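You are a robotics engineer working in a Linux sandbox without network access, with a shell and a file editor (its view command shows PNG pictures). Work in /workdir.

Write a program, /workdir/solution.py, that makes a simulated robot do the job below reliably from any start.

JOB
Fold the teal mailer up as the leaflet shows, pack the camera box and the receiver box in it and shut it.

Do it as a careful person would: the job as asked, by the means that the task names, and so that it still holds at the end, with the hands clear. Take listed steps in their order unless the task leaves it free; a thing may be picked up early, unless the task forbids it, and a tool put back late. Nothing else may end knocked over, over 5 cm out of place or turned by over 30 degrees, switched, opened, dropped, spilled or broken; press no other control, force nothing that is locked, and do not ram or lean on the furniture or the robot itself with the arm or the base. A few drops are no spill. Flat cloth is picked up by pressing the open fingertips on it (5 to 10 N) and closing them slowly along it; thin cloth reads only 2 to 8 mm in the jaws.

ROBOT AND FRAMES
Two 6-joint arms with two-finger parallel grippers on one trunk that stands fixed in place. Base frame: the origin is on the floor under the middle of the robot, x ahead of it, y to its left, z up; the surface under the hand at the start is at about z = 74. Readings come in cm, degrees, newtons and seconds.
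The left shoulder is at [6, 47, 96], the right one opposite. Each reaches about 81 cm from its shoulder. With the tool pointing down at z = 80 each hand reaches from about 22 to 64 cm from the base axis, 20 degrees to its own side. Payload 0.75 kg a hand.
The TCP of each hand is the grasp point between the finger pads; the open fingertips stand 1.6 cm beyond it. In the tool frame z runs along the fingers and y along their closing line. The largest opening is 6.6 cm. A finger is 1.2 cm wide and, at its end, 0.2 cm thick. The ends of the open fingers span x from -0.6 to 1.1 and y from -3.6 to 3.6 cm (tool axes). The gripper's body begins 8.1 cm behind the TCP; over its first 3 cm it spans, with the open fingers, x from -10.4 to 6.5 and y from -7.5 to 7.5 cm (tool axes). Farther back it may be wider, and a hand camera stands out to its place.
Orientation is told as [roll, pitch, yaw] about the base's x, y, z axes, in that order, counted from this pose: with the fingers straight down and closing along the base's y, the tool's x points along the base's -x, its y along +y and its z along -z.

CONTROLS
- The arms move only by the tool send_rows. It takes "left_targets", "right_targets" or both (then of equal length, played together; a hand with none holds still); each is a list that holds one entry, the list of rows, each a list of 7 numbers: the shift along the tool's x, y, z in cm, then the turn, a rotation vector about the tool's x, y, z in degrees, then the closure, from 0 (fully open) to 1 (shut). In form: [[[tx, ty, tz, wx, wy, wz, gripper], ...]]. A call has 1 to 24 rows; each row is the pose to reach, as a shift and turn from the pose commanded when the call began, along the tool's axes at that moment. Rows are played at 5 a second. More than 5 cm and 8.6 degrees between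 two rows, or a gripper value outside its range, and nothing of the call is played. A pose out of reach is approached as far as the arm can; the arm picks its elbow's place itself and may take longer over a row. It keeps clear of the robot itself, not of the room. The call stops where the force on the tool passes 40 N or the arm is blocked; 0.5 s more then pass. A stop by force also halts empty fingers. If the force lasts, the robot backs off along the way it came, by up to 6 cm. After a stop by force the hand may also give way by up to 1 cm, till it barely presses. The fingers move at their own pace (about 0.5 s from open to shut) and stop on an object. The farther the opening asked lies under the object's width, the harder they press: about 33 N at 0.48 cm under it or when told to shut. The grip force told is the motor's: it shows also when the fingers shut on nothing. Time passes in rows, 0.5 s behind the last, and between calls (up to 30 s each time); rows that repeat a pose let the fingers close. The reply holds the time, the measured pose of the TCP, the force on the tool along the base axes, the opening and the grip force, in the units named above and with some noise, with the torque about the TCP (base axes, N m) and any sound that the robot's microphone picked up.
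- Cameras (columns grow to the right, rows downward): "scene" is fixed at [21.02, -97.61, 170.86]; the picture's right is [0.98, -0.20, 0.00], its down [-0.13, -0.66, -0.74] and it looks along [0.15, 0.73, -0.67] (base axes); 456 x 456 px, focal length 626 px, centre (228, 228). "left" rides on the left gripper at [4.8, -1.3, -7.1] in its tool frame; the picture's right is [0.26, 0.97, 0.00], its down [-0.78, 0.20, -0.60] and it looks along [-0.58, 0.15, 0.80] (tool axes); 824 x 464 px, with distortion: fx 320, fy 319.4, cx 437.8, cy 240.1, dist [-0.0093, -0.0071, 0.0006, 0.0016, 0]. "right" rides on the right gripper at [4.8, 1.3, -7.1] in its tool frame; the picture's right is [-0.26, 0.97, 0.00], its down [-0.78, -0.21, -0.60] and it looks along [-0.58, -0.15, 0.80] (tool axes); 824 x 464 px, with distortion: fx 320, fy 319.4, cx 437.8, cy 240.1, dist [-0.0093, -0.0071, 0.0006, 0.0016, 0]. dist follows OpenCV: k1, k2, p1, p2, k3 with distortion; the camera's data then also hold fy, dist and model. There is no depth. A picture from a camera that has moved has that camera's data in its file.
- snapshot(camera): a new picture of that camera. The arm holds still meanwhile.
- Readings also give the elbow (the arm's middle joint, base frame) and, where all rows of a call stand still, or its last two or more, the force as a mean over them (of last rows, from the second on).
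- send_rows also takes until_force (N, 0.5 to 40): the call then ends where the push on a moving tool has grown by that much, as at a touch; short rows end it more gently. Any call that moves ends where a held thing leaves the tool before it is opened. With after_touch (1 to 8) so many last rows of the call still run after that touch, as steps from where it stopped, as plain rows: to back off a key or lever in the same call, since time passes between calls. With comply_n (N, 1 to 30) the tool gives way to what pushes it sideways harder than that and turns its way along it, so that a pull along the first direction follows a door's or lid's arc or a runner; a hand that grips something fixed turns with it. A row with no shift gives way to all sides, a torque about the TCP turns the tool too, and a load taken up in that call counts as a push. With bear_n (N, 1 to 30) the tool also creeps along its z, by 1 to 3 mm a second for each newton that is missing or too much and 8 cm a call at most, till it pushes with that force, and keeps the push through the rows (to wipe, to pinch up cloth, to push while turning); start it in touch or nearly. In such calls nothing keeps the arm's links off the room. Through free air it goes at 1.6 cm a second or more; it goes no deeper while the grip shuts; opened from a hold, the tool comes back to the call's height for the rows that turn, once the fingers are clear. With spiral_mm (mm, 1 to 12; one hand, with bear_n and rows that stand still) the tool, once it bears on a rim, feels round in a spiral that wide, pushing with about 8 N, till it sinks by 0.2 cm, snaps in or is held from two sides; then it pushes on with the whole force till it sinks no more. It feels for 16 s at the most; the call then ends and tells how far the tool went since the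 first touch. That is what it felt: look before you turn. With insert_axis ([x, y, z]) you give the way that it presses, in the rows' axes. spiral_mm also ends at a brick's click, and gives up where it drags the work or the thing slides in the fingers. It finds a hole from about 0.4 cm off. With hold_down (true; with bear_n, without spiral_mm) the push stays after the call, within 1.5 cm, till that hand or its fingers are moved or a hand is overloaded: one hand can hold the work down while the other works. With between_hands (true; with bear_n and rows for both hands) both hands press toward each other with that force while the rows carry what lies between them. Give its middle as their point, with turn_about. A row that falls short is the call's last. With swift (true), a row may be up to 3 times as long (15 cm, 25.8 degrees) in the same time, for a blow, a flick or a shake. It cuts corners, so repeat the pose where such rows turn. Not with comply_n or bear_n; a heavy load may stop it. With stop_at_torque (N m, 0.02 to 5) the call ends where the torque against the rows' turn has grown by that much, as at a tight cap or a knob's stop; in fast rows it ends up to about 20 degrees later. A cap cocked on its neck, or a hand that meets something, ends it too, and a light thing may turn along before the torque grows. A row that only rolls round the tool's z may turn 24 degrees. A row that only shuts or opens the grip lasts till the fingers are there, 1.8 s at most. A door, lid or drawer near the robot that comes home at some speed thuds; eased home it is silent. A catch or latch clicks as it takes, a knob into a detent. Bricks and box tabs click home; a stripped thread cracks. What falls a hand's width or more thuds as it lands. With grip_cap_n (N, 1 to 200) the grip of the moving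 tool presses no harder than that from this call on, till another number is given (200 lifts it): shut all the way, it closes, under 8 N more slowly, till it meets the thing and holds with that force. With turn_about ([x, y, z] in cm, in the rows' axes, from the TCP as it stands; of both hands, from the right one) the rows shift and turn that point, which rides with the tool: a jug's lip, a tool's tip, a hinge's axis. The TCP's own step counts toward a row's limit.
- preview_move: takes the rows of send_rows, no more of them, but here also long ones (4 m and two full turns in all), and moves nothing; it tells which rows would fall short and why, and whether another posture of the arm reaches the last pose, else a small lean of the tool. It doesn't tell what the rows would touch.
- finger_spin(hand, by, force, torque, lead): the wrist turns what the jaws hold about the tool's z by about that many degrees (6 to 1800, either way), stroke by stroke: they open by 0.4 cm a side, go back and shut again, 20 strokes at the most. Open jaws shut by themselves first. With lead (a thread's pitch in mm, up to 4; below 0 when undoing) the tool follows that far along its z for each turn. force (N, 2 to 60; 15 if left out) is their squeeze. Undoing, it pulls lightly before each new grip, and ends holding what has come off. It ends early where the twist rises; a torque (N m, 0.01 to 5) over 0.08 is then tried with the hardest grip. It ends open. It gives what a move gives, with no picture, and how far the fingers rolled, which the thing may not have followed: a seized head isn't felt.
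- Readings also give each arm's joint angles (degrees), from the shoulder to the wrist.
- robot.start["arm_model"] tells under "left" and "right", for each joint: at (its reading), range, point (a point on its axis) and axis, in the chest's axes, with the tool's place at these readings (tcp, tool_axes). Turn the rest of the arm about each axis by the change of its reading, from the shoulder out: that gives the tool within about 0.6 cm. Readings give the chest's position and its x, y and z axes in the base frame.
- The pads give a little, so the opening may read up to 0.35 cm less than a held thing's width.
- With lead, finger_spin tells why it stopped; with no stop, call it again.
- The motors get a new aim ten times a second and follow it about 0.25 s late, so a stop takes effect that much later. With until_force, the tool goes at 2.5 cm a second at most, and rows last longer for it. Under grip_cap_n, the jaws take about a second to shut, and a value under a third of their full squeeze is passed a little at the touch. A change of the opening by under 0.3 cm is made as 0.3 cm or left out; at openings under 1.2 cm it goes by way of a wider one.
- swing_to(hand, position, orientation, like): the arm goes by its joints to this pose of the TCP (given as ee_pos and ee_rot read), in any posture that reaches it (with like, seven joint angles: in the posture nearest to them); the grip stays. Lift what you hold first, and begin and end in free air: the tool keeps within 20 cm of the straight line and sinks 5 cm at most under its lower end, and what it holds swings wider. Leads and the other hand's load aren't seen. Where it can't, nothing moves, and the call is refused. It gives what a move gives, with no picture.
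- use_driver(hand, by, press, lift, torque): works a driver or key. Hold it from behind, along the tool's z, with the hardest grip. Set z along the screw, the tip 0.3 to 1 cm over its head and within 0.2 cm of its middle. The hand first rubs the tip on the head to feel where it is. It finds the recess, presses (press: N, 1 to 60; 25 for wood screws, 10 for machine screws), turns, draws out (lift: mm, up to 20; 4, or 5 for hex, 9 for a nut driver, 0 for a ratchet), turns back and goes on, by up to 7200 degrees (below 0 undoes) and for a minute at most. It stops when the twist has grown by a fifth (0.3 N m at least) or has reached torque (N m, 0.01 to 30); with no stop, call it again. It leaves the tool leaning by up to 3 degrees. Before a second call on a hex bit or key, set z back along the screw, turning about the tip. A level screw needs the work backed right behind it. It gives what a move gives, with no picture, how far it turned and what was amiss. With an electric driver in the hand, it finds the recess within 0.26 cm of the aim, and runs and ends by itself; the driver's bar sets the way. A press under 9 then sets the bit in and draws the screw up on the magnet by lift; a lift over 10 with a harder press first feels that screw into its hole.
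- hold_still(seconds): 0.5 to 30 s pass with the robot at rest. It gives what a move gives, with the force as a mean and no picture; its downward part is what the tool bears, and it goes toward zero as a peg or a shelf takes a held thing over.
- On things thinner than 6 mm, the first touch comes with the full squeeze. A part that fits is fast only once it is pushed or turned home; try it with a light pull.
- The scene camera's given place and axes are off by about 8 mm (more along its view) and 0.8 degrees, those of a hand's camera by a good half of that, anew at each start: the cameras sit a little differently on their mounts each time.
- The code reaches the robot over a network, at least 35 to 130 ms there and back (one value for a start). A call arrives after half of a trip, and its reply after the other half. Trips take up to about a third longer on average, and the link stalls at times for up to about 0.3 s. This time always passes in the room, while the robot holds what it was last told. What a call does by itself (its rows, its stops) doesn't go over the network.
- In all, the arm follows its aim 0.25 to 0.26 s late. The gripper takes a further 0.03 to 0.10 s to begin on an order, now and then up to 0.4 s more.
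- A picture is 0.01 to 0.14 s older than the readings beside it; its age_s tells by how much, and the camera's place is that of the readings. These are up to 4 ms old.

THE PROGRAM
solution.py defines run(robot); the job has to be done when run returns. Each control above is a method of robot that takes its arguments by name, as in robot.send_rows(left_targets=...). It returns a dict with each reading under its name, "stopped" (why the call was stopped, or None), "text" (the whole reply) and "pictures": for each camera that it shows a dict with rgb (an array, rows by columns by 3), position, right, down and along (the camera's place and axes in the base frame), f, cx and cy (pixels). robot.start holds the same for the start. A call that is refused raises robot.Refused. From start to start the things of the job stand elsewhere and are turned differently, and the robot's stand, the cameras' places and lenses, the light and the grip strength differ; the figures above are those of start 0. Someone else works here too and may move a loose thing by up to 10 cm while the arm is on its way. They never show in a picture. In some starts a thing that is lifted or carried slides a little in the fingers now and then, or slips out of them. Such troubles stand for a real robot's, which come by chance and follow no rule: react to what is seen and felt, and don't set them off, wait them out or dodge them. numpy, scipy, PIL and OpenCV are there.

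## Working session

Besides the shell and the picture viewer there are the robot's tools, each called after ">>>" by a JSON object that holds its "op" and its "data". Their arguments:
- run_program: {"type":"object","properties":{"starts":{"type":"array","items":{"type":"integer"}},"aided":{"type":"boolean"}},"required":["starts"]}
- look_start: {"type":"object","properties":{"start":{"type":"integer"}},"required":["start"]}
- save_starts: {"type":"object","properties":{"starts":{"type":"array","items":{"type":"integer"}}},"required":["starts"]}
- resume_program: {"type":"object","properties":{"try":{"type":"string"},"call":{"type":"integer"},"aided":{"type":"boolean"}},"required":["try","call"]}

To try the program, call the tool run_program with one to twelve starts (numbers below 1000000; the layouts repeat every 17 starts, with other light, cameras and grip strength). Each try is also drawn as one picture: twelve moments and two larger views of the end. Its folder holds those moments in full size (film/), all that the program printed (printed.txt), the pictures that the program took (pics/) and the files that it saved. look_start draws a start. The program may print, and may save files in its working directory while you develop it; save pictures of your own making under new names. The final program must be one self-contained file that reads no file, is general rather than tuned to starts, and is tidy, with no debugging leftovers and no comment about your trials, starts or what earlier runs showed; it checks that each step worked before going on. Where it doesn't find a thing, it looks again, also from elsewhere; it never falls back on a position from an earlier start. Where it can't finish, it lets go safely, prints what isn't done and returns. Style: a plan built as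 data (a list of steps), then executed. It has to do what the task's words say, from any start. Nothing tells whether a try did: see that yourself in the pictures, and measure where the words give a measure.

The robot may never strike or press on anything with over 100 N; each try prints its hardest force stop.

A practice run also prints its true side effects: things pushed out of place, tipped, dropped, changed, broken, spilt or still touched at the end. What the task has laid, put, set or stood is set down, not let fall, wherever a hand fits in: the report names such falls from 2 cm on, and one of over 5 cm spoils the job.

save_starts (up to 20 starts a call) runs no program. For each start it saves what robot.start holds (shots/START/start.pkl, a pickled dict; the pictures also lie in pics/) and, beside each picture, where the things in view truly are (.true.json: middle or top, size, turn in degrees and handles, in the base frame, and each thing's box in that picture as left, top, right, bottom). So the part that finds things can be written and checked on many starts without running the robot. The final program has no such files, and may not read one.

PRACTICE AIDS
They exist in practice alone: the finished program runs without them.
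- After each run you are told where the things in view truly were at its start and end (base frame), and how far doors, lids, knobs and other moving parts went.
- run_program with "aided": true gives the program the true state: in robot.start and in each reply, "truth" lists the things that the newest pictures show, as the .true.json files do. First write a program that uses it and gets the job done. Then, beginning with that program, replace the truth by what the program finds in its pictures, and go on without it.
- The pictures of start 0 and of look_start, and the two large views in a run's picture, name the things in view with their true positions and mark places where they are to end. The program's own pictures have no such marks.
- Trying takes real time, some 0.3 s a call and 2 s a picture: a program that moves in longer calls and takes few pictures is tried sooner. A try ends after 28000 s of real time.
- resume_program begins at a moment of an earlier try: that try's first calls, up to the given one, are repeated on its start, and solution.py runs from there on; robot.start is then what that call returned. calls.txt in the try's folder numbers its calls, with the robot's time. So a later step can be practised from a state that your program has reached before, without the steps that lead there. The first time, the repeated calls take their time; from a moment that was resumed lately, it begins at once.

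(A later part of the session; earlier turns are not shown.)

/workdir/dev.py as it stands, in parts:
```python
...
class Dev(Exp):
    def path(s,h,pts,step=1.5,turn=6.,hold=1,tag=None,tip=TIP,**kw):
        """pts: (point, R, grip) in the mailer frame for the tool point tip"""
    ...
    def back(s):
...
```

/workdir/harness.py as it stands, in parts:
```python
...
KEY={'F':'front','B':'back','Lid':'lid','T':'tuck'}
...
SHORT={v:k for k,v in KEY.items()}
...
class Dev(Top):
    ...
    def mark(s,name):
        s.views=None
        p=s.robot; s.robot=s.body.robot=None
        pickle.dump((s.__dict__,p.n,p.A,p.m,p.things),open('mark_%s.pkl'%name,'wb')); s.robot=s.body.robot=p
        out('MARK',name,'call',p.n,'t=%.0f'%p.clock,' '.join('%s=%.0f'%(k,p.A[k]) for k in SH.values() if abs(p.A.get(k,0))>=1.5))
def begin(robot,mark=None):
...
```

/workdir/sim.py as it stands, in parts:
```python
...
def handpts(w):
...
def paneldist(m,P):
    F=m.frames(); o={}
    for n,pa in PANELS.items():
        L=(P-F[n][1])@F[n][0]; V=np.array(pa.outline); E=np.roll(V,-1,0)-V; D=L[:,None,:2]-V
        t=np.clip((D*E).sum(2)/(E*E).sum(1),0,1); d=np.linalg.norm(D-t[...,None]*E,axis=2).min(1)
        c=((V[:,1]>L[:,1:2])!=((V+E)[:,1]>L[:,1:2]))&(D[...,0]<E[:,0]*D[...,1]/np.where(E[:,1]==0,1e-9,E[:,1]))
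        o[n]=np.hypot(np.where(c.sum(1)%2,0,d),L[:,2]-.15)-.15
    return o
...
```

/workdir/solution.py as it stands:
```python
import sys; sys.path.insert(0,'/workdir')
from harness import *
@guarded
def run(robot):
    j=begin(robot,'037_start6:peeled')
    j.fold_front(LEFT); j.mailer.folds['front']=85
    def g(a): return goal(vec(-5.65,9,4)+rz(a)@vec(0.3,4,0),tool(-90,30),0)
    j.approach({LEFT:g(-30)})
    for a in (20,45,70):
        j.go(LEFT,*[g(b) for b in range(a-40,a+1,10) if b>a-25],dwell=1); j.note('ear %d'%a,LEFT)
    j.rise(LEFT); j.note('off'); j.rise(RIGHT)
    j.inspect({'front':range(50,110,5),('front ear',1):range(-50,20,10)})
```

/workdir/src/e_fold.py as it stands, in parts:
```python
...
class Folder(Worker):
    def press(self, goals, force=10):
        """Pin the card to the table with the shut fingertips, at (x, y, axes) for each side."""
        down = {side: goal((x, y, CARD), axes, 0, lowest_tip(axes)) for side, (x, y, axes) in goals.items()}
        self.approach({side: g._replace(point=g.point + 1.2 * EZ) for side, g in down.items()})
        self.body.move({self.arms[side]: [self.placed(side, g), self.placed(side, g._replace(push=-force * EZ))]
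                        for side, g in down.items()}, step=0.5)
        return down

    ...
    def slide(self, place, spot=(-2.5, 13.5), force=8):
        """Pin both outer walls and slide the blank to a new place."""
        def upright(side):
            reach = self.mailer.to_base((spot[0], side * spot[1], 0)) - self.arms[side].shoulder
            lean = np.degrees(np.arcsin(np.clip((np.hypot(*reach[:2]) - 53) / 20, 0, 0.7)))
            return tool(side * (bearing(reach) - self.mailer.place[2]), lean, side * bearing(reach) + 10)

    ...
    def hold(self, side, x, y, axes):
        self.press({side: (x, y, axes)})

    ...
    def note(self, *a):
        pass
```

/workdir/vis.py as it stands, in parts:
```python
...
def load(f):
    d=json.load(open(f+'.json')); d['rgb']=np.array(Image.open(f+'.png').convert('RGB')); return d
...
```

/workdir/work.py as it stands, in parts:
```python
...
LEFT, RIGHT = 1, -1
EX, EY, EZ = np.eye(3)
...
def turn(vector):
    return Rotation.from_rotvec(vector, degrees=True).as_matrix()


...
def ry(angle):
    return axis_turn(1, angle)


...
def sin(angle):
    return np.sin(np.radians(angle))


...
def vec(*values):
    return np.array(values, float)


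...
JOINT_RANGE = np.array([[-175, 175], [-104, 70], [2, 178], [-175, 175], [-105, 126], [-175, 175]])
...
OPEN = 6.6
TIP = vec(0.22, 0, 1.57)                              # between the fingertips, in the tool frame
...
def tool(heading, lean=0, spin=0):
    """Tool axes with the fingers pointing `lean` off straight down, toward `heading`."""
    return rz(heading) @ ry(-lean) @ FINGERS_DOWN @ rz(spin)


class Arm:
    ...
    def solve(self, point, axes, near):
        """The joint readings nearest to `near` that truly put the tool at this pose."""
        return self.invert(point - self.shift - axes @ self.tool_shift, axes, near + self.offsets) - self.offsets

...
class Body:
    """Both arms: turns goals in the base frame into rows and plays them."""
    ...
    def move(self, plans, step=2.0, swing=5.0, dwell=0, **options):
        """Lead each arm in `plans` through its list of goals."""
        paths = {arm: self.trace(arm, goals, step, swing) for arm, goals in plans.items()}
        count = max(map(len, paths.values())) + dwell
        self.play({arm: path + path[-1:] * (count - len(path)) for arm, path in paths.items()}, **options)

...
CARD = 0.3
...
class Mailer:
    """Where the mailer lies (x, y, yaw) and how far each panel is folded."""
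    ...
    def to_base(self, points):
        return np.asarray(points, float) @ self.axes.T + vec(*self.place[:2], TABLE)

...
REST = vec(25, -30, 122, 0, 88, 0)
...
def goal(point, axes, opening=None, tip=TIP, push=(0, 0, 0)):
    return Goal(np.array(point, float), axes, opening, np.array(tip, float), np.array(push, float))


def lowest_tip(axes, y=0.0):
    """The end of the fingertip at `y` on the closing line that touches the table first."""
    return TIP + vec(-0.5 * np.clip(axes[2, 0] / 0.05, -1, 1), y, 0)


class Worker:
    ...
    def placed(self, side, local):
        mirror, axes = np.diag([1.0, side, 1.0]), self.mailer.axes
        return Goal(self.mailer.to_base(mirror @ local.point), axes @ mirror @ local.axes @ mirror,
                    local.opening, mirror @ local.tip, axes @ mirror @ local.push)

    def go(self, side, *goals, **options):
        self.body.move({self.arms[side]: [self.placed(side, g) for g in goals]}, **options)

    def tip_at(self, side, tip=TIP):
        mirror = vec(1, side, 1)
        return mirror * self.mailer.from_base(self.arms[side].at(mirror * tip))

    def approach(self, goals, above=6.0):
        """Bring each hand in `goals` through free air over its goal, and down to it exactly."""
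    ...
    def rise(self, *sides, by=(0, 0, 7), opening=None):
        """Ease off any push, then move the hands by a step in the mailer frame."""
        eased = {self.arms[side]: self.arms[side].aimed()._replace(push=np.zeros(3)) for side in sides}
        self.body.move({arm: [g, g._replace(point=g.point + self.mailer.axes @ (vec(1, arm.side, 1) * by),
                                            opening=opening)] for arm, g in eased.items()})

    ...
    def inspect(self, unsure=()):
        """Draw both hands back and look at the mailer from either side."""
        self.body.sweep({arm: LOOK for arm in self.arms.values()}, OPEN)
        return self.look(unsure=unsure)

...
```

```bash
cd /workdir; cat src/e_fold.py harness.py sim.py build.py o.sh
```

```text
# ------------------------------------------------------------------------------------ folding

class Folder(Worker):

    def press(self, goals, force=10):
        """Pin the card to the table with the shut fingertips, at (x, y, axes) for each side."""
        down = {side: goal((x, y, CARD), axes, 0, lowest_tip(axes)) for side, (x, y, axes) in goals.items()}
        self.approach({side: g._replace(point=g.point + 1.2 * EZ) for side, g in down.items()})
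        self.body.move({self.arms[side]: [self.placed(side, g), self.placed(side, g._replace(push=-force * EZ))]
                        for side, g in down.items()}, step=0.5)
        return down

    def peel(self, side, edge, outward, axes, depth, angle, bias=0.0):
        """Start a flap that lies flat: plant one finger near its crease, squeeze its edge with the
        other, and roll the hand over the planted finger."""
        arm, edge, outward = self.arms[side], vec(*edge, CARD / 2), vec(*outward, 0)
        inner, crease, span = -np.sign(axes[:, 1] @ outward), np.cross(outward, EZ), depth - 0.4
        wide, tight, force = span + 0.45, span - 0.9, 20
        toe, heel = (lowest_tip(axes, way * wide / 2) for way in (-inner, inner))

        def rolled(roll, width, opening, push, back=0.0):
            point = edge - depth * outward + turn(max(roll, 0) * crease) @ (0.4 * outward + (CARD / 2 + back) * EZ)
            return goal(point, turn(roll * crease) @ axes, opening, lowest_tip(axes, inner * width / 2), -push * EZ)

        roll = -np.degrees(CARD / wide) + bias
        self.approach({side: rolled(roll, wide, wide, 0, 1.2)})
        self.go(side, rolled(roll, wide, wide, 0), rolled(roll, wide, wide, force), step=0.5, dwell=1)
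        roll += np.degrees(((self.tip_at(side, heel) - self.tip_at(side, toe))[2] - 0.28) / wide) + bias
        self.note("level %.1f" % roll, side, toe)
        self.go(side, *[rolled(roll + 0.2 * k, span, max(tight, span - 0.3 - 0.3 * (k // 3)), force) for k in range(11)],
                grip_cap_n=11)
        self.note("squeezed", side, lowest_tip(axes, -inner * arm.width / 2))
        for roll in np.linspace(0, angle, 5)[1:]:
            self.go(side, rolled(roll, span, tight, force), swing=4)
            self.note("rolled %.1f" % np.degrees(np.arcsin(abs(arm.true_pose(arm.joints)[1][2, 1]))), side, heel)
            if arm.grip < 3:
                break
        self.go(side, rolled(roll, span, span + 0.3, 0), rolled(roll, span, span + 0.3, 0, 2.5), grip_cap_n=200)
        self.rise(side, by=(0, 0, 5))

    def slide(self, place, spot=(-2.5, 13.5), force=8):
        """Pin both outer walls and slide the blank to a new place."""
        def upright(side):
            reach = self.mailer.to_base((spot[0], side * spot[1], 0)) - self.arms[side].shoulder
            lean = np.degrees(np.arcsin(np.clip((np.hypot(*reach[:2]) - 53) / 20, 0, 0.7)))
            return tool(side * (bearing(reach) - self.mailer.place[2]), lean, side * bearing(reach) + 10)

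        self.press({side: (*spot, upright(side)) for side in self.arms}, force)
        start, paths = self.mailer.place.copy(), {side: [] for side in self.arms}
        way = np.array(place) - start
        for share in np.linspace(0, 1, 3 + int(max(np.hypot(*way[:2]) / 0.7, abs(way[2]) / 2.5))):
            self.mailer.place = start + share * way
            for side, path in paths.items():
                axes = upright(side)
                path.append(self.placed(side, goal((*spot, CARD), axes, 0, lowest_tip(axes), -force * EZ)))
        for path in paths.values():
            for k in range(1, len(path)):
                heading = path[k].point - path[k - 1].point
                path[k] = path[k]._replace(push=path[k].push + 0.6 * force * heading / (np.linalg.norm(heading) + 0.01))
        self.body.move({self.arms[side]: path for side, path in paths.items()}, dwell=1)
        self.note("slid", LEFT), self.note("slid", RIGHT)
        self.rise(LEFT, RIGHT)

    def hold(self, side, x, y, axes):
        self.press({side: (x, y, axes)})

    def start_back(self, side):
        """Hook the peeled wing and bring the back wall, with the lid, upright for a first time."""
        pad, pivot = TIP + vec(0, OPEN / 2, 0), vec(5.65, 0, CARD / 2)

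        def under(y, height, angle):
            return goal(pivot + ry(-angle) @ (vec(18.3, y, height) - pivot), tool(-90, 48, angle - 90), OPEN, pad)

        self.approach({side: under(14.8, 0.9, 0)})
        self.hold(-side, -2.5, 6, tool(-78, 25))
        self.go(side, under(14.4, 0.15, 0), under(13.0, 0.15, 0), step=0.5, dwell=1)
        self.note("in", side, pad)
        self.go(side, under(11.2, 0.3, 0), step=0.5, dwell=1)
        self.note("in", side, pad)
        for angles in (range(0, 31, 5), range(35, 61, 5), range(65, 91, 5)):
            self.go(side, *[under(11.0, 0.3, a) for a in angles], dwell=1)
            self.note("up", side, pad)
            self.mailer.folds["back"] = angles[-1]
        self.go(side, *[under(11.0, 0.3, a) for a in range(85, 39, -5)], under(17, 0.3, 40))
        self.note("out", side, pad)
        self.rise(-side)

    def fold_front(self, side):
        """Hook the peeled front wall and crease it far over, so that it springs back to upright."""
        axes, hinge = tool(0, 20, 90), vec(-5.65, 2.5, CARD / 2)

        def pushing(angle, radius=4.8):
            opening = np.interp(angle, (30, 80), (OPEN, 2.8))
            return goal(hinge + ry(angle) @ vec(-radius, 0, 0), axes, opening, TIP - np.sign(axes[0, 1]) * opening / 2 * EY)

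        self.hold(-side, 3, 4, tool(-110, 42))
        self.approach({side: pushing(3, 6.7)})
        self.go(side, pushing(0, 6.5), pushing(0), step=0.5, dwell=1)
        self.note("in", side, pushing(0).tip)
        last = 0
        for end in (20, 50, 90, 130, 150, 160, 168):
            self.go(side, *[pushing(a) for a in np.arange(end, last, -8)[::-1]], dwell=1)
            self.note("up %d" % end, side, pushing(end).tip)
            last = end
        self.go(side, *[pushing(a) for a in range(160, 59, -10)])
        self.rise(side)
        self.note("off")

    def note(self, *a):
        pass
import pickle,sys,os,time,warnings,traceback
warnings.simplefilter('ignore')
import work
from work import *
np.set_printoptions(precision=2,suppress=True,linewidth=200)
Top=[c for c in vars(work).values() if isinstance(c,type) and issubclass(c,Worker)][-1]
def out(*a):
    with open('out.txt','a') as f: print(*a,file=f)
SH={'left outer wall':'Lo','left wall top':'Lt','left inner wall':'Li','right outer wall':'Ro','right wall top':'Rt','right inner wall':'Ri','left front ear':'LFe','right front ear':'RFe','left back ear':'LBe','right back ear':'RBe','front wall':'F','back wall':'B','lid':'Lid','tuck flap':'T','left lid wing':'Lw','right lid wing':'Rw'}
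KEY={'F':'front','B':'back','Lid':'lid','T':'tuck'}
for p,s in (('L',1),('R',-1)): KEY.update({p+k:(n,s) for k,n in dict(o='outer',t='top',i='inner',Fe='front ear',Be='back ear',w='wing').items()})
SHORT={v:k for k,v in KEY.items()}
KNOWN={'stops so far','stopped','text','clock','chest position','chest axes','truth','pictures'}|{h+'_'+k for h in ('left','right') for k in ('ee_pos','ee_rot','force','mean force','torque','gripper_width','finger_force','joint angles','elbow')}
class Proxy:
    def __init__(s,r): s.r=r; s.start=r.start; s.Refused=r.Refused; s.n=0; s.A={}; s.m=None; s.things={}; s.fresh=set(); s.see(r.start); s.job=None
    def see(s,r):
        s.clock=r.get('clock',0); s.fresh=set()
        for t in r.get('truth',[]):
            if t['name']=='teal mailer': s.m=t
            elif 'now' in t: s.A[SH[t['name'][12:]]]=t['now']; s.fresh.add(SH[t['name'][12:]])
            else: s.things[t['name']]=t
    def __getattr__(s,k):
        def f(**kw):
            r=getattr(s.r,k)(**kw); s.n+=1; s.see(r)
            if k!='preview_move':
              for kk,v in r.items():
                if kk not in KNOWN and 'allow a turn' not in kk and v: out('   NOTE',s.n,kk,':',str(v)[:100])
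            if r.get('stopped'): out('   STOP',s.n,r['stopped'])
            if k=='send_rows' and s.job:
                with open('log.pkl','ab') as f: pickle.dump(dict(n=s.n,clock=s.clock,A=dict(s.A),m=s.m,arms={a.name:(a.aim,a.slack,a.trim,a.push,np.delete(r[a.name+'_joint angles'],2),r[a.name+'_force'],a.name+'_targets' in kw) for a in s.job.arms.values()}),f)
            return r
        return f
class Dev(Top):
    last={}
    def note(s,tag,side=None,tip=None):
        p=s.robot; t=''
        if side:
            a=s.arms[side]; r=s.body.reply; M=vec(1,side,1); tip=TIP if tip is None else tip
            t='%s tip%s e%s F%s w%.2f/%.0f'%(a.name[0],np.round(s.tip_at(side,tip),1),np.round(M*(s.mailer.axes.T@(a.at()-a.aimed().point)),1),np.round(M*(s.mailer.axes.T@r[a.name+'_force'])).astype(int),r[a.name+'_gripper_width'],r[a.name+'_finger_force'])
        now={k:round(v) for k,v in p.A.items()}
        if p.m: now['M']=(*p.m['centre'],p.m['yaw']+90,p.m['tilt'])
        out(p.n,tag,t,' '.join('%s=%s'%(k,str(v).replace(' ','')) for k,v in now.items() if v!=s.last.get(k,0))); s.last=now
    def truth(s):
        """aided: take the mailer's state from the truth"""
        p=s.robot
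        if p.m is None: return
        new=vec(*p.m['centre'][:2],p.m['yaw']+90)
        if not hasattr(s,'dtruth'): s.dtruth=s.mailer.place-new
        if np.abs((new+s.dtruth-s.mailer.place)/[1,1,5]).max()>.12: s.mailer.place=new+s.dtruth
        for k,v in p.A.items(): s.mailer.folds[KEY[k]]=v
    def look(s,*sides,**k):
        before=Mailer(s.mailer.place,s.mailer.folds); t=time.process_time(); n=super().look(*sides,**k); p=s.robot
        pickle.dump(dict(mailer=before,k=k,A=dict(p.A),m=p.m,views=[(v.rgb.astype(np.uint8),v.lens,v.distortion,v.origin,v.axes) for v in s.views]),open('look_%d.pkl'%p.n,'wb'))
        tr='' if not p.m else np.round(s.mailer.place-vec(*p.m['centre'][:2],p.m['yaw']+90),1)
        out(p.n,'look',np.round(s.mailer.place,1),'d',tr,'n',n,' '.join('%s=%.0f/%.0f'%(SHORT[k],v,p.A.get(SHORT[k],-99)) for k,v in s.mailer.folds.items() if v),'%.1fs'%(time.process_time()-t))
        return n
    def mark(s,name):
        s.views=None
        p=s.robot; s.robot=s.body.robot=None
        pickle.dump((s.__dict__,p.n,p.A,p.m,p.things),open('mark_%s.pkl'%name,'wb')); s.robot=s.body.robot=p
        out('MARK',name,'call',p.n,'t=%.0f'%p.clock,' '.join('%s=%.0f'%(k,p.A[k]) for k in SH.values() if abs(p.A.get(k,0))>=1.5))
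def begin(robot,mark=None):
    p=Proxy(robot)
    if mark and (robot.start.get('clock',0)>1 or type(robot).__name__=='Fake'):
        run,name=mark.split(':'); j=Dev.__new__(Dev)
        j.__dict__,p.n,p.A,p.m,p.things=pickle.load(open('/workdir/runs/%s/mark_%s.pkl'%(run,name),'rb'))
        j.robot=j.body.robot=p; j.resumed=True; j.body.take(j.body.reply)
    else: j=Dev(p); j.resumed=False
    p.job=j
    if type(robot).__name__=='Fake': robot.attach(j)
    return j
def guarded(f):
    def run(robot):
        try: f(robot)
        except Exception as e:
            if type(robot).__name__=='Fake': raise
            out('EXC',repr(e)[:300],[(x.name,x.lineno) for x in traceback.extract_tb(e.__traceback__)][1:])
    return run
def readlog(f):
    L=[]
    with open(f,'rb') as h:
        while True:
            try: L.append(pickle.load(h))
            except EOFError: return L
"""offline check: python3 sim.py [x y a]  (runs solution.py with ideal arms; prints tight spots)"""
import sys,os,inspect
from harness import *
def seg(a,b): a,b=vec(*a),vec(*b); return list(np.linspace(a,b,2+int(np.linalg.norm(b-a)/.8)))
def handpts(w):
    P=[];N=[]
    def add(n,p): P.extend(p); N.extend([n]*len(p))
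    for sy in (-1,1):
        for x0,x1 in ((-.28,-2.2),(.72,2.6)):
            for y0,y1 in ((w/2,w/2),(w/2+.2,w/2+3)):
                l=seg((x0,sy*y0,1.57),(x1,sy*y1,-6)); add('tip',l[:5]); add('finger',l[5:])
    for x in (-2,2):
        for z in (-6.7,-8.5): add('rail',seg((x,-7.5,z),(x,7.5,z)))
    for y in (-2.3,2.3):
        for z in (-9.5,-14): add('mount',seg((-3,y,z),(-10.4,y,z)))
        add('cam',seg((6.5,y,-7.2),(6.5,y,-10.5))+seg((3,y,-7.2),(6.5,y,-7.2)))
    for a in range(0,360,45): add('wrist',seg((4*cos(a),4*sin(a),-9),(4*cos(a),4*sin(a),-23)))
    return np.array(P),np.array(N)
def paneldist(m,P):
    F=m.frames(); o={}
    for n,pa in PANELS.items():
        L=(P-F[n][1])@F[n][0]; V=np.array(pa.outline); E=np.roll(V,-1,0)-V; D=L[:,None,:2]-V
        t=np.clip((D*E).sum(2)/(E*E).sum(1),0,1); d=np.linalg.norm(D-t[...,None]*E,axis=2).min(1)
        c=((V[:,1]>L[:,1:2])!=((V+E)[:,1]>L[:,1:2]))&(D[...,0]<E[:,0]*D[...,1]/np.where(E[:,1]==0,1e-9,E[:,1]))
        o[n]=np.hypot(np.where(c.sum(1)%2,0,d),L[:,2]-.15)-.15
    return o
class Fake:
    fake=1
    class Refused(Exception): pass
    def __init__(s,place): s.start=pickle.load(open('/workdir/shots/6/start.pkl','rb')); s.place=place; s.calls=s.rows=0
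    def hold_still(s,**k): return {}
    snapshot=hold_still
    def attach(s,j):
        s.j=j; b=j.body; s.start.pop('truth',0); j.robot.m=None
        if j.mailer is None or len(sys.argv)>3: j.mailer=Mailer(s.place)
        def survey():
            j.rest()
            for side,a in j.arms.items():
                for q in SURVEY: b.sweep({a:q},OPEN)
                j.rest(side)
        j.survey=survey; b.anchor=lambda a:None; b.settle=lambda *a,**k:None; b.play=s.play
        j.truth=j.note=j.mark=j.photo=lambda *a,**k:None; j.fake=True
        def look(*sides,unsure=()):
            for n in unsure: j.mailer.folds[n]=float(np.median(unsure[n]))
            return 999
        j.look=look
    def play(s,paths,**kw):
        j=s.j; W={}; s.calls+=1
        def warn(k,v,sg=1):
            if k not in W or sg*v<sg*W[k]: W[k]=v
        for i in range(len(next(iter(paths.values())))):
            s.rows+=1
            for a,path in paths.items():
                q,a.opening,push=path[i]; h=a.name[0]; old=a.command
                if np.abs(q-a.aim).max()>20: warn(h+' jump',np.abs(q-a.aim).max(),-1)
                a.command=a.command_for(q,push); a.joints=q; a.rounding=0; a.width=a.opening; a.grip=8
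                if np.linalg.norm(a.command[0]-old[0])>4.9 or np.linalg.norm(turn_vector(old[1].T@a.command[1]))>8.5: warn(h+' ROW',0)
                if abs(q[4])<13: warn(h+' q4',abs(q[4]))
                m=np.minimum(q-JOINT_RANGE[:,0],JOINT_RANGE[:,1]-q)
                if m.min()<6: warn(h+' lim%d'%m.argmin(),m.min())
                p,R=a.true_pose(q); d=np.linalg.norm(p-20*R[:,2]-a.shoulder)
                if d>57.8: warn(h+' far',d,-1)
                P,N=handpts(a.opening); P=P@R.T+p; body=(N!='tip')&(N!='finger')
                if P[body,2].min()<76.2: warn(h+' table',P[body,2].min()-74)
                dp=np.maximum(P[:,0]-17.5,P[:,2]-83.3).min()
                if dp<1.5: warn(h+' plate',dp)
                if P[:,0].max()>57: warn(h+' leaflet',P[:,0].max(),-1)
                pts=a.chain(q)[0]; P=np.r_[P,[x+4*o for x in seg(pts[2],pts[3])[::3] for o in (EX,-EX,EY,-EY,-EZ)]]; N=np.r_[N,['forearm']*(len(P)-len(N))]
                for n,dd in paneldist(j.mailer,P).items():
                    dd=np.where(N=='tip',9,dd); k=dd.argmin()
                    if dd[k]<(.5 if N[k]=='finger' else 1.2): warn('%s %s-%s'%(h,N[k],SHORT.get(n,n)),dd[k])
            C=[]
            for a in j.arms.values():
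                p,R=a.true_pose(a.aim); C.append(handpts(a.opening)[0][::2]@R.T+p)
            d=np.linalg.norm(C[0][:,None]-C[1],axis=2).min()
            if d<4: warn('hands',d)
        if W: print([f'{f.function}:{f.lineno}' for f in inspect.stack()[2:7] if ('work.py' in f.filename or 'solution' in f.filename) and f.function not in ('go',)][-2:],{k:round(float(v),1) for k,v in W.items()},*[np.round(a.aim).astype(int) for a in paths])
if __name__=='__main__':
    os.makedirs('/tmp/fk',exist_ok=True); os.chdir('/tmp/fk')
    for f in os.listdir('.'): os.remove(f)
    import solution
    F=Fake([float(x) for x in sys.argv[1:4]] or [33.6,1.6,-14]); solution.run(F); print('calls',F.calls,'rows',F.rows)
import glob
src=''.join(open(f).read() for f in sorted(glob.glob('/workdir/src/*.py')))
open('/workdir/work.py','w').write(src)
#!/bin/bash
d=$(ls -d /workdir/runs/* | tail -${2:-1} | head -1); echo $d; cat $d/out.txt | sed 's/\[ */[/g; s/  */ /g' | ${1:-cat}
```

View /workdir/start0/pics/000_scene.png

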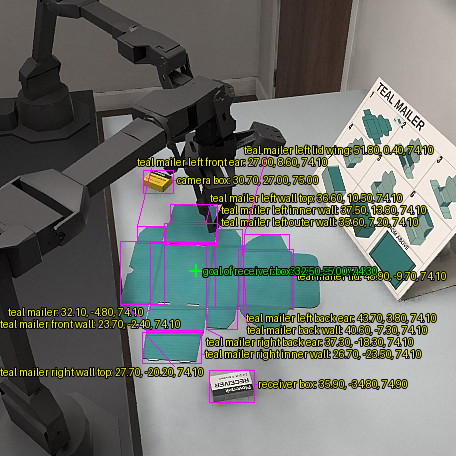

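```bash
cd /workdir; ls pics; ls runs | tr '\n' ' '; cat shots/0/pics/*scene*.true.json | head -c 3500; python3 sim.py 37.5 0 0
```

```text
a.png
f0.png
f1.png
hands.png
leaf.png
m.png
m2.png
s0.png
scenes_a.png
002_start13 003_start13 004_start13 005_start13 006_start7 007_start13 008_start13 009_start13 010_start13 011_start13 012_start13 013_start13 014_start13 015_start13 016_start13 017_start6 018_start6 019_start6 020_start6 021_start6 022_start6 023_start2 023_start6 024_start13 024_start6 025_start6 026_start6 027_start6 028_start6 029_start6 030_start6 031_start6 032_start6 033_start6 034_start6 035_start6 036_start6 037_start6 {"time_s": 0.0, "things": [{"name": "teal mailer", "centre": [32.1, -4.8, 74.1], "size": [18.6, 11.3, 0.3], "yaw": -106.0, "tilt": 0, "foot_top_z": [74.0, 74.3], "box": [150, 242, 215, 309]}, {"name": "camera box", "centre": [30.7, 27.0, 75.0], "size": [5.8, 4.6, 2.0], "yaw": -41.0, "tilt": 0, "foot_top_z": [74.0, 76.0], "box": [143, 170, 173, 193]}, {"name": "teal mailer inside", "top": [32.5, -5.0, 74.3], "size": [14.2, 8.6], "yaw": -106.0}, {"name": "receiver box", "centre": [35.9, -34.8, 74.9], "size": [7.2, 4.2, 1.9], "yaw": 179.0, "tilt": 0, "foot_top_z": [74.0, 75.9], "box": [209, 370, 254, 402]}, {"name": "teal mailer left outer wall", "centre": [35.6, 7.2, 74.1], "moves": "turns", "axis": [0.96, -0.28, 0.0], "pivot": [34.7, 4.1, 74.1], "now": -0.0, "shut_open": [90.0, 0.0], "box": [164, 223, 217, 244]}, {"name": "teal mailer left wall top", "centre": [36.6, 10.5, 74.1], "moves": "turns", "axis": [0.96, -0.28, 0.0], "pivot": [36.5, 10.2, 74.1], "now": 0.0, "shut_open": [90.0, 0.0], "box": [169, 221, 206, 225]}, {"name": "teal mailer left inner wall", "centre": [37.5, 13.8, 74.1], "handles": [[38.2, 16.0, 74.1]], "moves": "turns",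 "axis": [0.96, -0.28, 0.0], "pivot": [36.7, 10.8, 74.1], "now": 0.0, "shut_open": [90.0, 0.0], "box": [170, 204, 217, 223]}, {"name": "teal mailer left front ear", "centre": [27.0, 8.6, 74.1], "handles": [[27.9, 10.4, 74.1]], "moves": "turns", "axis": [0.96, -0.28, 0.0], "pivot": [26.1, 6.3, 74.1], "now": -0.0, "shut_open": [90.0, 0.0], "box": [137, 226, 165, 243]}, {"name": "teal mailer left back ear", "centre": [43.7, 3.8, 74.1], "handles": [[43.8, 5.8, 74.1]], "moves": "turns", "axis": [0.96, -0.28, 0.0], "pivot": [43.2, 1.3, 74.1], "now": 0.0, "shut_open": [90.0, 0.0], "box": [216, 229, 242, 247]}, {"name": "teal mailer front wall", "centre": [23.7, -2.4, 74.1], "moves": "turns", "axis": [0.28, 0.96, 0.0], "pivot": [26.7, -3.3, 74.1], "now": 0.0, "shut_open": [90.0, 0.0], "box": [120, 241, 164, 304]}, {"name": "teal mailer back wall", "centre": [40.6, -7.3, 74.1], "moves": "turns", "axis": [-0.28, -0.96, 0.0], "pivot": [37.6, -6.4, 74.1], "now": -0.0, "shut_open": [90.0, 0.0], "box": [206, 245, 243, 309]}, {"name": "teal mailer left lid wing", "centre": [51.8, 0.4, 74.1], "handles": [[53.6, 2.3, 74.1]], "moves": "turns", "axis": [0.96, -0.28, 0.0], "pivot": [51.0, -1.8, 74.1], "now": 0.0, "shut_open": [90.0, 0.0], "box": [244, 234, 289, 251]}, {"name": "teal mailer lid", "centre": [48.9, -9.7, 74.1], "moves": "turns", "axis": [-0.28, -0.96, 0.0], "pivot": [43.6, -8.2, 74.1], "now": -0.0, "shut_open": [90.0, 0.0], "box": [238, 249, 293, 309]}, {"name": "teal mailer right back ear", "centre": [37.3, -18.3, 74.1], "handles": [[36.3, -20.1, 74.1]], "moves": "turns", "axis": [-0.96, 0.28, 0.0], "pivot": [38.2, -16.0, 74.1], "now": 0.0, "shut_open": [90.0, 0.0], "box": [206, 307, 237, 329]}, {"name": "teal mailer right inner wall", "centre": [26.7, -23.5, 74.1], "handles":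 [[26.1, -25.7, 74.1]], "moves": "turns", "axis": [-0.96, 0.28, 0.0], "pivot": [27.6, -20.5, 74.1], "now": 0.0, "shut_open": [90.0, 0.0], "box": [142, 332, 201, 363]}, {"name": "teal mailer right wall top", "centre": [27.7, -20.2, 74.1], "moves": "turns", "axis": [-0.96, 0.28, 0.0], "pivot": [27.8, -19.9, 74.1], "now": 0.0, "shut_open": [90.0, 0.0], "box": [146, 330, 202, 335]}]}['fold_front:820', 'run:6'] {'l plate': 0.3} [ 73  41  88 -29  46   0]
['fold_front:821', 'run:6'] {'l plate': 0.5} [ 70  42  86 -29  46  -3]
['fold_front:825', 'run:6'] {'hands': 3.5} [ 64  43  78 -25  51 -13]
['fold_front:825', 'run:6'] {'hands': 2.8} [ 63  45  77 -25  50 -14]
['fold_front:825', 'run:6'] {'hands': 2.8} [ 62  46  76 -26  49 -14]
['fold_front:825', 'run:6'] {'hands': 2.9} [ 62  47  76 -26  49 -14]
['fold_front:828', 'run:6'] {'hands': 2.8} [ 69  39  85 -27  50  -7]
calls 23 rows 141
```

```bash
cd /workdir
python3 - <<'E'
import re
s=open('src/e_fold.py').read()
a=s.index('    def press('); b=s.index('    def slide(')
s=s[:a]+'''    def press(self, goals, force=10, opening=0):
        """Pin the card to the table with the fingertips, at (x, y, axes) for each side."""
        down = {side: goal((x, y, CARD), axes, opening, lowest_tip(axes)) for side, (x, y, axes) in goals.items()}
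        self.approach({side: g._replace(point=g.point + 1.2 * EZ) for side, g in down.items()})
        self.body.move({self.arms[side]: [self.placed(side, g), self.placed(side, g._replace(push=-force * EZ))]
                        for side, g in down.items()}, step=0.5)

    def peel(self, side, edge, outward, axes, depth, inset, angle, bias=0.0):
        """Start a flap that lies flat: plant one finger `inset` from its crease, squeeze its edge
        with the other, and roll the hand over the planted finger.  Tells whether the edge held."""
        arm, edge, outward = self.arms[side], vec(*edge, CARD / 2), vec(*outward, 0)
        inner, crease, span = -np.sign(axes[:, 1] @ outward), np.cross(outward, EZ), depth - inset
        wide, tight, force = min(span + 0.45, OPEN), span - 0.9, 17
        toe, heel = (lowest_tip(axes, way * wide / 2) for way in (-inner, inner))

        def rolled(roll, width, opening, push, back=0.0):
            point = edge - span * outward + (CARD / 2 + back + max(inset, 0) * sin(max(roll, 0))) * EZ
            return goal(point, turn(roll * crease) @ axes, opening, lowest_tip(axes, inner * width / 2), -push * EZ)

        roll = -np.degrees(CARD / wide) + bias
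        self.approach({side: rolled(roll, wide, wide, 0, 1.2)})
        self.go(side, rolled(roll, wide, wide, 0), rolled(roll, wide, wide, force), step=0.5, dwell=1)
        roll += np.degrees(((self.tip_at(side, heel) - self.tip_at(side, toe))[2] - 0.25) / wide) + bias
        self.note("level %.1f" % roll, side, heel)
        self.go(side, *[rolled(roll + 0.2 * k, span, max(tight, span - 0.3 - 0.3 * (k // 3)), force) for k in range(11)],
                grip_cap_n=12)
        self.note("squeezed", side, lowest_tip(axes, -inner * arm.width / 2))
        for roll in np.linspace(0, angle, 4)[1:]:
            self.go(side, rolled(roll, span, tight, force), swing=4)
            self.note("rolled %.1f" % roll, side, lowest_tip(axes, inner * span / 2))
            held = arm.grip > 3
            if not held:
                break
        self.go(side, rolled(roll, span, wide, 0), rolled(roll, span, wide, 0, 2.5), grip_cap_n=200)
        self.rise(side, by=(0, 0, 5))
        return held

'''+s[b:]
a=s.index('    def hold('); b=s.index('    def note(')
s=s[:a]+'''    def hold(self, side, x=0, y=18, lean=25):
        """Pin the blank by a side wall that still lies flat."""
        self.press({side: (x, y, tool(-90, lean))}, 15, OPEN)

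    def start_back(self, side):
        """Hook the peeled back ear and bring the back wall, with the lid, upright for a first time."""
        pad, hinge = TIP + vec(0, OPEN / 2, 0), vec(5.65, 0, CARD / 2)

        def under(y, height, angle):
            axes = tool(-90, np.interp(angle, (10, 70), (48, 60)), min(angle, 90) - 90)
            return goal(hinge + ry(-angle) @ (vec(10.3, y, height) - hinge), axes, OPEN, pad)

        self.hold(-side)
        self.approach({side: under(15.2, 0.9, 0)})
        self.go(side, under(14.8, 0.15, 0), under(13.0, 0.15, 0), step=0.5, dwell=1)
        self.note("in", side, pad)
        self.go(side, under(10, 0.4, 0), step=0.5, dwell=1)
        self.note("in", side, pad)
        for angles in (range(0, 31, 5), range(35, 61, 5), range(65, 86, 5), range(90, 106, 5)):
            self.go(side, *[under(10, 0.7, a) for a in angles], dwell=1)
            self.note("up %d" % angles[-1], side, pad)
            self.mailer.folds["back"] = angles[-1]
        self.mailer.folds["back"] = 45
        self.go(side, *[under(10, 0.3, a) for a in range(100, 39, -5)], under(17, 0.3, 40))
        self.note("out", side, pad)
        self.rise(side, -side)

    def fold_back(self, side):
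        """Crease the back wall far over, so that it springs back to upright."""
        hinge = vec(5.65, 0, CARD / 2)

        def pushing(angle, y=8.0):
            axes = tool(np.interp(angle, (50, 130), (-115, -90)), np.interp(angle, (70, 150), (52, 25)))
            return goal(hinge + ry(-angle) @ vec(5.2, y, -0.5), axes, 0)

        start = self.mailer.folds["back"] - 8
        self.hold(-side)
        self.approach({side: pushing(start, 16)})
        self.go(side, pushing(start), dwell=1)
        self.note("in", side)
        last = start
        for end in (60, 90, 110, 130, 150, 160, 168):
            self.go(side, *[pushing(a) for a in np.arange(end, last, -6)[::-1]], dwell=1)
            self.mailer.folds["back"] = last = end
            self.note("up %d" % end, side)
        self.mailer.folds["back"] = 80
        self.go(side, *[pushing(a) for a in range(160, 69, -10)], pushing(70, 17))
        self.rise(side)
        self.note("off")

    def fold_front(self, side):
        """Hook the peeled front wall and crease it far over, so that it springs back to upright."""
        hinge = vec(-5.65, -2.5, CARD / 2)

        def pushing(angle, radius=4.8):
            axes, opening = tool(0, np.interp(angle, (0, 60), (15, 22)), 90), np.interp(angle, (30, 80), (OPEN, 2.8))
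            return goal(hinge + ry(angle) @ vec(-radius, 0, 0), axes, opening, TIP - np.sign(axes[0, 1]) * opening / 2 * EY)

        self.approach({side: pushing(3, 6.7)})
        self.go(side, pushing(0, 6.5), pushing(0), step=0.5, dwell=1)
        self.note("in", side, pushing(0).tip)
        last = 0
        for end in (20, 50, 90, 130, 150, 160, 168):
            self.go(side, *[pushing(a) for a in np.arange(end, last, -8)[::-1]], dwell=1)
            self.note("up %d" % end, side, pushing(end).tip)
            last = end
        self.go(side, *[pushing(a) for a in range(160, 59, -10)])
        self.rise(side)
        self.note("off")

'''+s[b:]
open('src/e_fold.py','w').write(s)
E
python3 build.py
cat > solution.py <<'E'
import sys; sys.path.insert(0,'/workdir')
from harness import *
@guarded
def run(robot):
    j=begin(robot,'031_start6:slid')
    j.inspect()
    j.peel(LEFT,(8.3,14.15),(0,1),tool(0),5.15,-0.4,34); j.note('peeled')
    j.inspect({('back ear',1):range(0,30,5)}); j.mark('ear')
    j.start_back(LEFT)
    j.inspect({'back':range(20,70,5),('back ear',1):range(0,60,10)}); j.mark('B1')
    j.slide((37.5,0,0)); j.inspect(); j.mark('far')
    j.fold_back(LEFT); j.rise(RIGHT)
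    j.inspect({'back':range(50,110,5),('back ear',1):range(0,60,10)}); j.mark('B2')
E
python3 sim.py
```

```text
['peel:756', 'run:7'] {'l lim1': 1.0, 'l far': 59.1} [ 57  69  35 -23 102  53]
['peel:761', 'run:7'] {'l lim1': 1.0, 'l far': 59.1} [ 57  66  36 -23 104  52]
['peel:762', 'run:7'] {'l lim1': 3.6, 'l far': 59.3} [ 57  62  34 -24 109  50]
['inspect:700', 'run:8'] {'l far': 58.5} [ 48 -10 105   0  68   0] [ 48 -10 105   0  68   0]
['start_back:804', 'run:9'] {'l finger-LBe': 0.2} [ 34  43  97  75  41 -33]
['start_back:807', 'run:9'] {'l finger-LBe': 0.1} [  34   35  115   95   47 -114]
['start_back:807', 'run:9'] {'l finger-LBe': 0.2} [  34   35  121  102   50 -147]
['start_back:807', 'run:9'] {'l finger-LBe': 0.2} [  36   35  124  106   50 -156]
['start_back:811', 'run:9'] {'l finger-LBe': 0.2} [ 24  34 115  83  49 -91]
['fold_back:825', 'run:12'] {'l leaflet': 59.5} [  19   47   75   51   75 -120]
['fold_back:825', 'run:12'] {'l leaflet': 59.5} [  19   54   74   53   71 -125]
['fold_back:826', 'run:12'] {'l leaflet': 59.5, 'l finger-Lw': -0.1} [  27   60   62   54   69 -116]
['fold_back:830', 'run:12'] {'l leaflet': 59.4, 'l finger-Lw': -0.1, 'l rail-Lw': -0.1, 'l finger-LBe': 0.1} [  27   53   72   57   65 -117]
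['fold_back:830', 'run:12'] {'l finger-LBe': 0.1, 'l finger-Lw': -0.0, 'l rail-Lw': -0.1} [  31   43   87   57   51 -112]
['fold_back:830', 'run:12'] {'l rail-Lw': -0.1, 'l finger-Lw': -0.1, 'l mount-T': 0.7} [  36   38   94   53   41 -102]
['fold_back:830', 'run:12'] {'l rail-Lw': -0.1, 'l finger-Lid': 0.4, 'l mount-T': 0.9, 'l finger-Lw': -0.1} [ 40  35  97  43  34 -86]
['fold_back:830', 'run:12'] {'l rail-Lw': -0.1, 'l finger-Lid': -0.1, 'l finger-Lw': -0.1} [ 43  36  96  31  34 -72]
['fold_back:834', 'run:12'] {'l rail-Lid': 1.1, 'l rail-Lw': -0.1, 'l finger-Lw': -0.1, 'l mount-T': 0.7} [  18   45   89   58   65 -128]
calls 48 rows 363
```

```bash
cd /workdir; cat > opt.py <<'E'
"""offline: choose tool orientation along a path. best(place,[(point,folds,opening,tipy,soft panels)],side)"""
from sim import *
import itertools
_st=pickle.load(open('/workdir/shots/6/start.pkl','rb')); ARMS=Body(type('R',(),dict(start=_st))).arms
def score(m,pt,w,tipy,soft,o,side=1,detail=False):
    M=np.diag([1.,side,1]); R=m.axes@M@tool(*o)@M; tip=M@(TIP+vec(0,tipy,0)); p=m.to_base(M@pt)-R@tip; a=ARMS[side]; c={}
    try: q=a.solve(p,R,REST)
    except Trouble: return -9
    c['q4']=(abs(q[4])-10)/5; c['lim']=(np.minimum(q-JOINT_RANGE[:,0],JOINT_RANGE[:,1]-q).min()-3)/4; c['far']=58.8-np.linalg.norm(p-20*R[:,2]-a.shoulder)
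    P,N=handpts(w); P=P@R.T+p; body=(N!='tip')&(N!='finger')
    c['table']=P[body,2].min()-75; c['plate']=np.maximum(P[:,0]-17.5,P[:,2]-83.3).min()-.5; c['leaf']=(58+.35*(P[:,2]-74)-P[:,0]).min()
    if min(c.values())<0: return min(c.values())-1
    for n,dd in paneldist(m,P).items():
        c[SHORT.get(n,n)]=min(dd[body].min()-.3,9 if n in soft else 2*dd[N=='finger'].min()-.3)
    return {k:round(float(v),1) for k,v in c.items() if v<2} if detail else min(c.values())
def best(place,steps,H=range(-150,1,15),L=range(10,71,10),S=range(-90,91,30),side=1,cap=2):
    O=list(itertools.product(H,L,S)); Q=Rotation.from_matrix(np.array([tool(*o) for o in O])).as_quat()
    D=2*np.degrees(np.arccos(np.clip(np.abs(Q@Q.T),0,1))); ms=[Mailer(place,{**Mailer(place).folds,**{KEY[k]:v for k,v in s[1].items()}}) for s in steps]
    C=[np.array([cap-min(cap,score(m,vec(*s[0]),s[2],s[3],[KEY[k] for k in s[4]],o,side)) for o in O])**2 for m,s in zip(ms,steps)]
    acc=C[0]; back=[]
    for c in C[1:]:
        T=acc[:,None]+(D/40)**2; back.append(T.argmin(0)); acc=T.min(0)+c
    i=[acc.argmin()]
    for b in back[::-1]: i.append(b[i[-1]])
    for m,s,k in zip(ms,steps,i[::-1]): print(np.round(s[0],1),s[1],O[k],score(m,vec(*s[0]),s[2],s[3],[KEY[x] for x in s[4]],O[k],side,True))
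E
cat > t6.py <<'E'
from opt import *
h=vec(5.65,0,.15)
st=[(h+ry(-a)@vec(5.2,8.2,-.5),dict(B=max(a,45),LBe=30 if a<140 else 10),0,0,['LBe','B']) for a in (38,60,80,100,120,145,168)]
best((37.5,0,0),st,H=range(-135,-44,15),L=range(20,71,10),S=range(-90,271,30))
print(); best((34,0,0),st,H=range(-135,-44,15),L=range(20,71,10),S=range(-90,271,30))
E
time python3 t6.py
```

```text
[10.1  8.2  3. ] {'B': 45, 'LBe': 30} (-60, 50, 30) {'LBe': 1.7}
[8.7 8.2 4.4] {'B': 60, 'LBe': 30} (-60, 60, 30) {'Lw': 1.7}
[7.  8.2 5.2] {'B': 80, 'LBe': 30} (-105, 70, 0) {'table': 1.3, 'Lw': 0.9}
[5.2 8.2 5.4] {'B': 100, 'LBe': 30} (-120, 70, 0) {'table': 1.5, 'Lw': 1.6}
[3.5 8.2 4.9] {'B': 120, 'LBe': 30} (-120, 60, 0) {}
[1.7 8.2 3.5] {'B': 145, 'LBe': 10} (-120, 50, 0) {}
[0.7 8.2 1.7] {'B': 168, 'LBe': 10} (-120, 40, 0) {}

[10.1  8.2  3. ] {'B': 45, 'LBe': 30} (-60, 50, 30) {'LBe': 1.7}
[8.7 8.2 4.4] {'B': 60, 'LBe': 30} (-60, 60, 30) {'Lw': 1.7}
[7.  8.2 5.2] {'B': 80, 'LBe': 30} (-105, 70, 0) {'table': 1.3, 'Lw': 0.9}
[5.2 8.2 5.4] {'B': 100, 'LBe': 30} (-120, 70, 0) {'table': 1.5, 'Lw': 1.6}
[3.5 8.2 4.9] {'B': 120, 'LBe': 30} (-120, 60, 0) {}
[1.7 8.2 3.5] {'B': 145, 'LBe': 10} (-120, 50, 0) {}
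[0.7 8.2 1.7] {'B': 168, 'LBe': 10} (-120, 40, 0) {}
real	0m23.744s
user	0m24.090s
sys	0m0.036s
```

```bash
cd /workdir; cat > t6.py <<'E'
from opt import *
h=vec(5.65,0,.15)
for y in (8.4,):
  for e in (45,65):
    st=[(h+ry(-a)@vec(5.2,y,-.5),dict(B=max(a,45),LBe=e if a<140 else 10),0,0,['B']) for a in (38,60,80,100,120,145,168)]
    best((37.5,0,0),st,H=range(-135,-44,10),L=range(25,71,7),S=range(-60,91,30)); print()
E
time python3 t6.py
```

```text
[10.1  8.4  3. ] {'B': 45, 'LBe': 45} (-65, 46, 30) {'LBe': 1.5, 'Lw': 1.6}
[8.7 8.4 4.4] {'B': 60, 'LBe': 45} (-65, 60, 30) {'LBe': 1.2, 'Lw': 1.3}
[7.  8.4 5.2] {'B': 80, 'LBe': 45} (-105, 67, 0) {'table': 1.8, 'Lw': 0.9}
[5.2 8.4 5.4] {'B': 100, 'LBe': 45} (-125, 67, 0) {'lim': 1.8, 'Lw': 2.0}
[3.5 8.4 4.9] {'B': 120, 'LBe': 45} (-125, 60, 0) {}
[1.7 8.4 3.5] {'B': 145, 'LBe': 10} (-125, 53, 0) {}
[0.7 8.4 1.7] {'B': 168, 'LBe': 10} (-125, 46, 0) {}

[10.1  8.4  3. ] {'B': 45, 'LBe': 65} (-45, 53, 60) {'table': 1.0, 'LBe': 1.1, 'Lo': 1.4, 'Lt': 1.7}
[8.7 8.4 4.4] {'B': 60, 'LBe': 65} (-45, 53, 60) {'LBe': 1.8, 'Lw': 2.0}
[7.  8.4 5.2] {'B': 80, 'LBe': 65} (-45, 60, 60) {'table': 1.9, 'LBe': 1.6, 'Lw': 1.2}
[5.2 8.4 5.4] {'B': 100, 'LBe': 65} (-105, 67, 30) {'table': 1.7, 'Lw': 1.5}
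[3.5 8.4 4.9] {'B': 120, 'LBe': 65} (-115, 60, 30) {}
[1.7 8.4 3.5] {'B': 145, 'LBe': 10} (-115, 53, 30) {}
[0.7 8.4 1.7] {'B': 168, 'LBe': 10} (-115, 46, 30) {}

real	0m19.307s
user	0m19.624s
sys	0m0.048s
```

```bash
cd /workdir; python3 - <<'E'
s=open('src/e_fold.py').read()
s=s.replace('''            axes = tool(np.interp(angle, (50, 130), (-115, -90)), np.interp(angle, (70, 150), (52, 25)))
            return goal(hinge + ry(-angle) @ vec(5.2, y, -0.5), axes, 0)''','''            axes = tool(*(np.interp(angle, (40, 60, 80, 100, 168), course) for course in
                          ((-68, -75, -100, -118, -118), (48, 60, 67, 65, 42), (28, 18, 0, 0, 0))))
            return goal(hinge + ry(-angle) @ vec(5.2, y, -0.5), axes, 0)''').replace("def pushing(angle, y=8.0)","def pushing(angle, y=8.2)")
open('src/e_fold.py','w').write(s)
s=open('solution.py').read().replace("tool(0),5.15","tool(0,20),5.15"); open('solution.py','w').write(s)
E
python3 build.py; python3 sim.py
```

```text
['start_back:804', 'run:9'] {'l finger-LBe': 0.2} [ 34  43  97  75  41 -33]
['start_back:807', 'run:9'] {'l finger-LBe': 0.1} [  34   35  115   95   47 -114]
['start_back:807', 'run:9'] {'l finger-LBe': 0.2} [  34   35  121  102   50 -147]
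['start_back:807', 'run:9'] {'l finger-LBe': 0.2} [  36   35  124  106   50 -156]
['start_back:811', 'run:9'] {'l finger-LBe': 0.2} [ 24  34 115  83  49 -91]
['fold_back:826', 'run:12'] {'l q4': 1.7} [ 25  28 110 -96 -31  34]
['fold_back:827', 'run:12'] {'l finger-LBe': -0.1} [ 35  41 100 -83 -25  28]
['fold_back:831', 'run:12'] {'l finger-LBe': -0.1} [ 31  42 104 -71 -41  18]
['fold_back:831', 'run:12'] {'l finger-LBe': -0.0, 'l rail-Lw': -0.1, 'l finger-Lw': 0.5} [  25   52   83 -106  -70   48]
['fold_back:831', 'run:12'] {'l finger-Lw': -0.1, 'l finger-LBe': 0.4} [  27   53   79 -115  -73   52]
['fold_back:831', 'run:12'] {'l finger-Lw': -0.1} [  30   49   84 -119  -67   53]
['fold_back:831', 'run:12'] {'l finger-Lw': 0.3} [  32   46   87 -124  -61   56]
['fold_back:835', 'run:12'] {'l rail-Lid': 1.1, 'l finger-LBe': -0.1, 'l rail-Lw': -0.1, 'l finger-Lw': -0.1} [ 16  42 107 -92 -59  26]
['inspect:700', 'run:13'] {'l leaflet': 58.3, 'l q4': 1.4} [ 48 -10 105   0  68   0] [ 48 -10 105   0  68   0]
calls 48 rows 383
```

>>> {"op": "resume_program", "data": {"try": "031_start6", "call": 54, "aided": true}}

```text
start 6: the program ran to its end; ended at 180 s after 57 calls; force stops 1, the hardest at 40 N; side effects: parcel right inner is still touched; picture: runs/038_start6/film.png
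truly, at the start (base frame, cm): teal mailer middle [33.6, 1.6, 74.1], turned -104.0 degrees; camera box middle [30.4, 32.8, 75.0], turned 107.0 degrees; teal mailer inside top [34.0, 1.5, 74.3], turned -104.0 degrees; receiver box middle [32.2, -37.0, 74.9], turned 0.0 degrees; teal mailer right wall top middle [29.7, -13.9, 74.1], turned to 0.0 degrees (shut 90.0, open 0.0); teal mailer right outer wall middle [30.5, -10.5, 74.1], turned to -0.0 degrees (shut 90.0, open 0.0); teal mailer right inner wall middle [28.8, -17.2, 74.1], turned to 0.0 degrees (shut 90.0, open 0.0); teal mailer right back ear middle [39.2, -11.7, 74.1], turned to 0.0 degrees (shut 90.0, open 0.0); teal mailer right front ear middle [22.4, -7.4, 74.1], turned to -0.0 degrees (shut 90.0, open 0.0); teal mailer left outer wall middle [36.7, 13.7, 74.1], turned to -0.0 degrees (shut 90.0, open 0.0); teal mailer left front ear middle [28.0, 14.9, 74.1], turned to -0.0 degrees (shut 90.0, open 0.0); teal mailer left wall top middle [37.5, 17.1, 74.1], turned to 0.0 degrees (shut 90.0, open 0.0); teal mailer right lid wing middle [48.0, -12.9, 74.1], turned to 0.0 degrees (shut 90.0, open 0.0); teal mailer back wall middle [42.1, -0.6, 74.1], turned to -0.0 degrees (shut 90.0, open 0.0); teal mailer left inner wall middle [38.4, 20.4, 74.1], turned to 0.0 degrees (shut 90.0, open 0.0); teal mailer front wall middle [25.1, 3.8, 74.1], turned to 0.0 degrees (shut 90.0, open 0.0)
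truly, at the end (base frame, cm): teal mailer middle [37.7, 0.2, 74.2], turned -91.0 degrees; camera box middle [30.4, 32.8, 75.0], turned 107.0 degrees; teal mailer inside top [38.1, 0.2, 74.3], turned -91.0 degrees; receiver box middle [32.2, -37.0, 74.9], turned 0.0 degrees; teal mailer right inner wall middle [37.4, -19.2, 74.1], turned to 0.6 degrees (shut 90.0, open 0.0); teal mailer right wall top middle [37.5, -15.8, 74.1], turned to -0.5 degrees (shut 90.0, open 0.0); teal mailer right outer wall middle [37.5, -12.3, 74.2], turned to -0.0 degrees (shut 90.0, open 0.0); teal mailer left back ear middle [46.6, 11.4, 75.0], turned to 19.4 degrees (shut 90.0, open 0.0); teal mailer left lid wing middle [55.4, 10.4, 74.2], turned to 0.5 degrees (shut 90.0, open 0.0); teal mailer left wall top middle [38.0, 16.2, 74.2], turned to 0.5 degrees (shut 90.0, open 0.0); teal mailer left inner wall middle [38.1, 19.6, 74.2], turned to 0.0 degrees (shut 90.0, open 0.0); teal mailer right back ear middle [46.2, -11.4, 74.2], turned to 0.9 degrees (shut 90.0, open 0.0); teal mailer right front ear middle [28.9, -11.2, 74.2], turned to 0.7 degrees (shut 90.0, open 0.0); teal mailer left outer wall middle [38.0, 12.7, 74.2], turned to 0.0 degrees (shut 90.0, open 0.0); teal mailer back wall middle [46.6, 0.0, 74.2], turned to -0.0 degrees (shut 90.0, open 0.0); teal mailer lid middle [55.2, -0.1, 74.2], turned to 0.0 degrees (shut 90.0, open 0.0)
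truly, parts that move: teal mailer right wall top turns from 90 (shut) to 0 (open) degrees: 0 at the start, -0.9 to 4.2 on the way, -0.5 at the end; teal mailer right outer wall turns from 90 (shut) to 0 (open) degrees: -0 at the start, -0.1 to 3.3 on the way, -0 at the end; teal mailer right inner wall turns from 90 (shut) to 0 (open) degrees: 0 at the start, 0 to 4.3 on the way, 0.6 at the end; teal mailer right back ear turns from 90 (shut) to 0 (open) degrees: 0 at the start, 0 to 0.9 on the way, 0.9 at the end; teal mailer right front ear turns from 90 (shut) to 0 (open) degrees: -0 at the start, -0 to 0.7 on the way, 0.7 at the end; teal mailer left outer wall turns from 90 (shut) to 0 (open) degrees: -0 at the start, -6.3 to 0.3 on the way, 0 at the end; teal mailer left front ear turns from 90 (shut) to 0 (open) degrees: -0 at the start, -0 to 0.1 on the way, 0.1 at the end; teal mailer left wall top turns from 90 (shut) to 0 (open) degrees: 0 at the start, -2.6 to 0.6 on the way, 0.5 at the end
```

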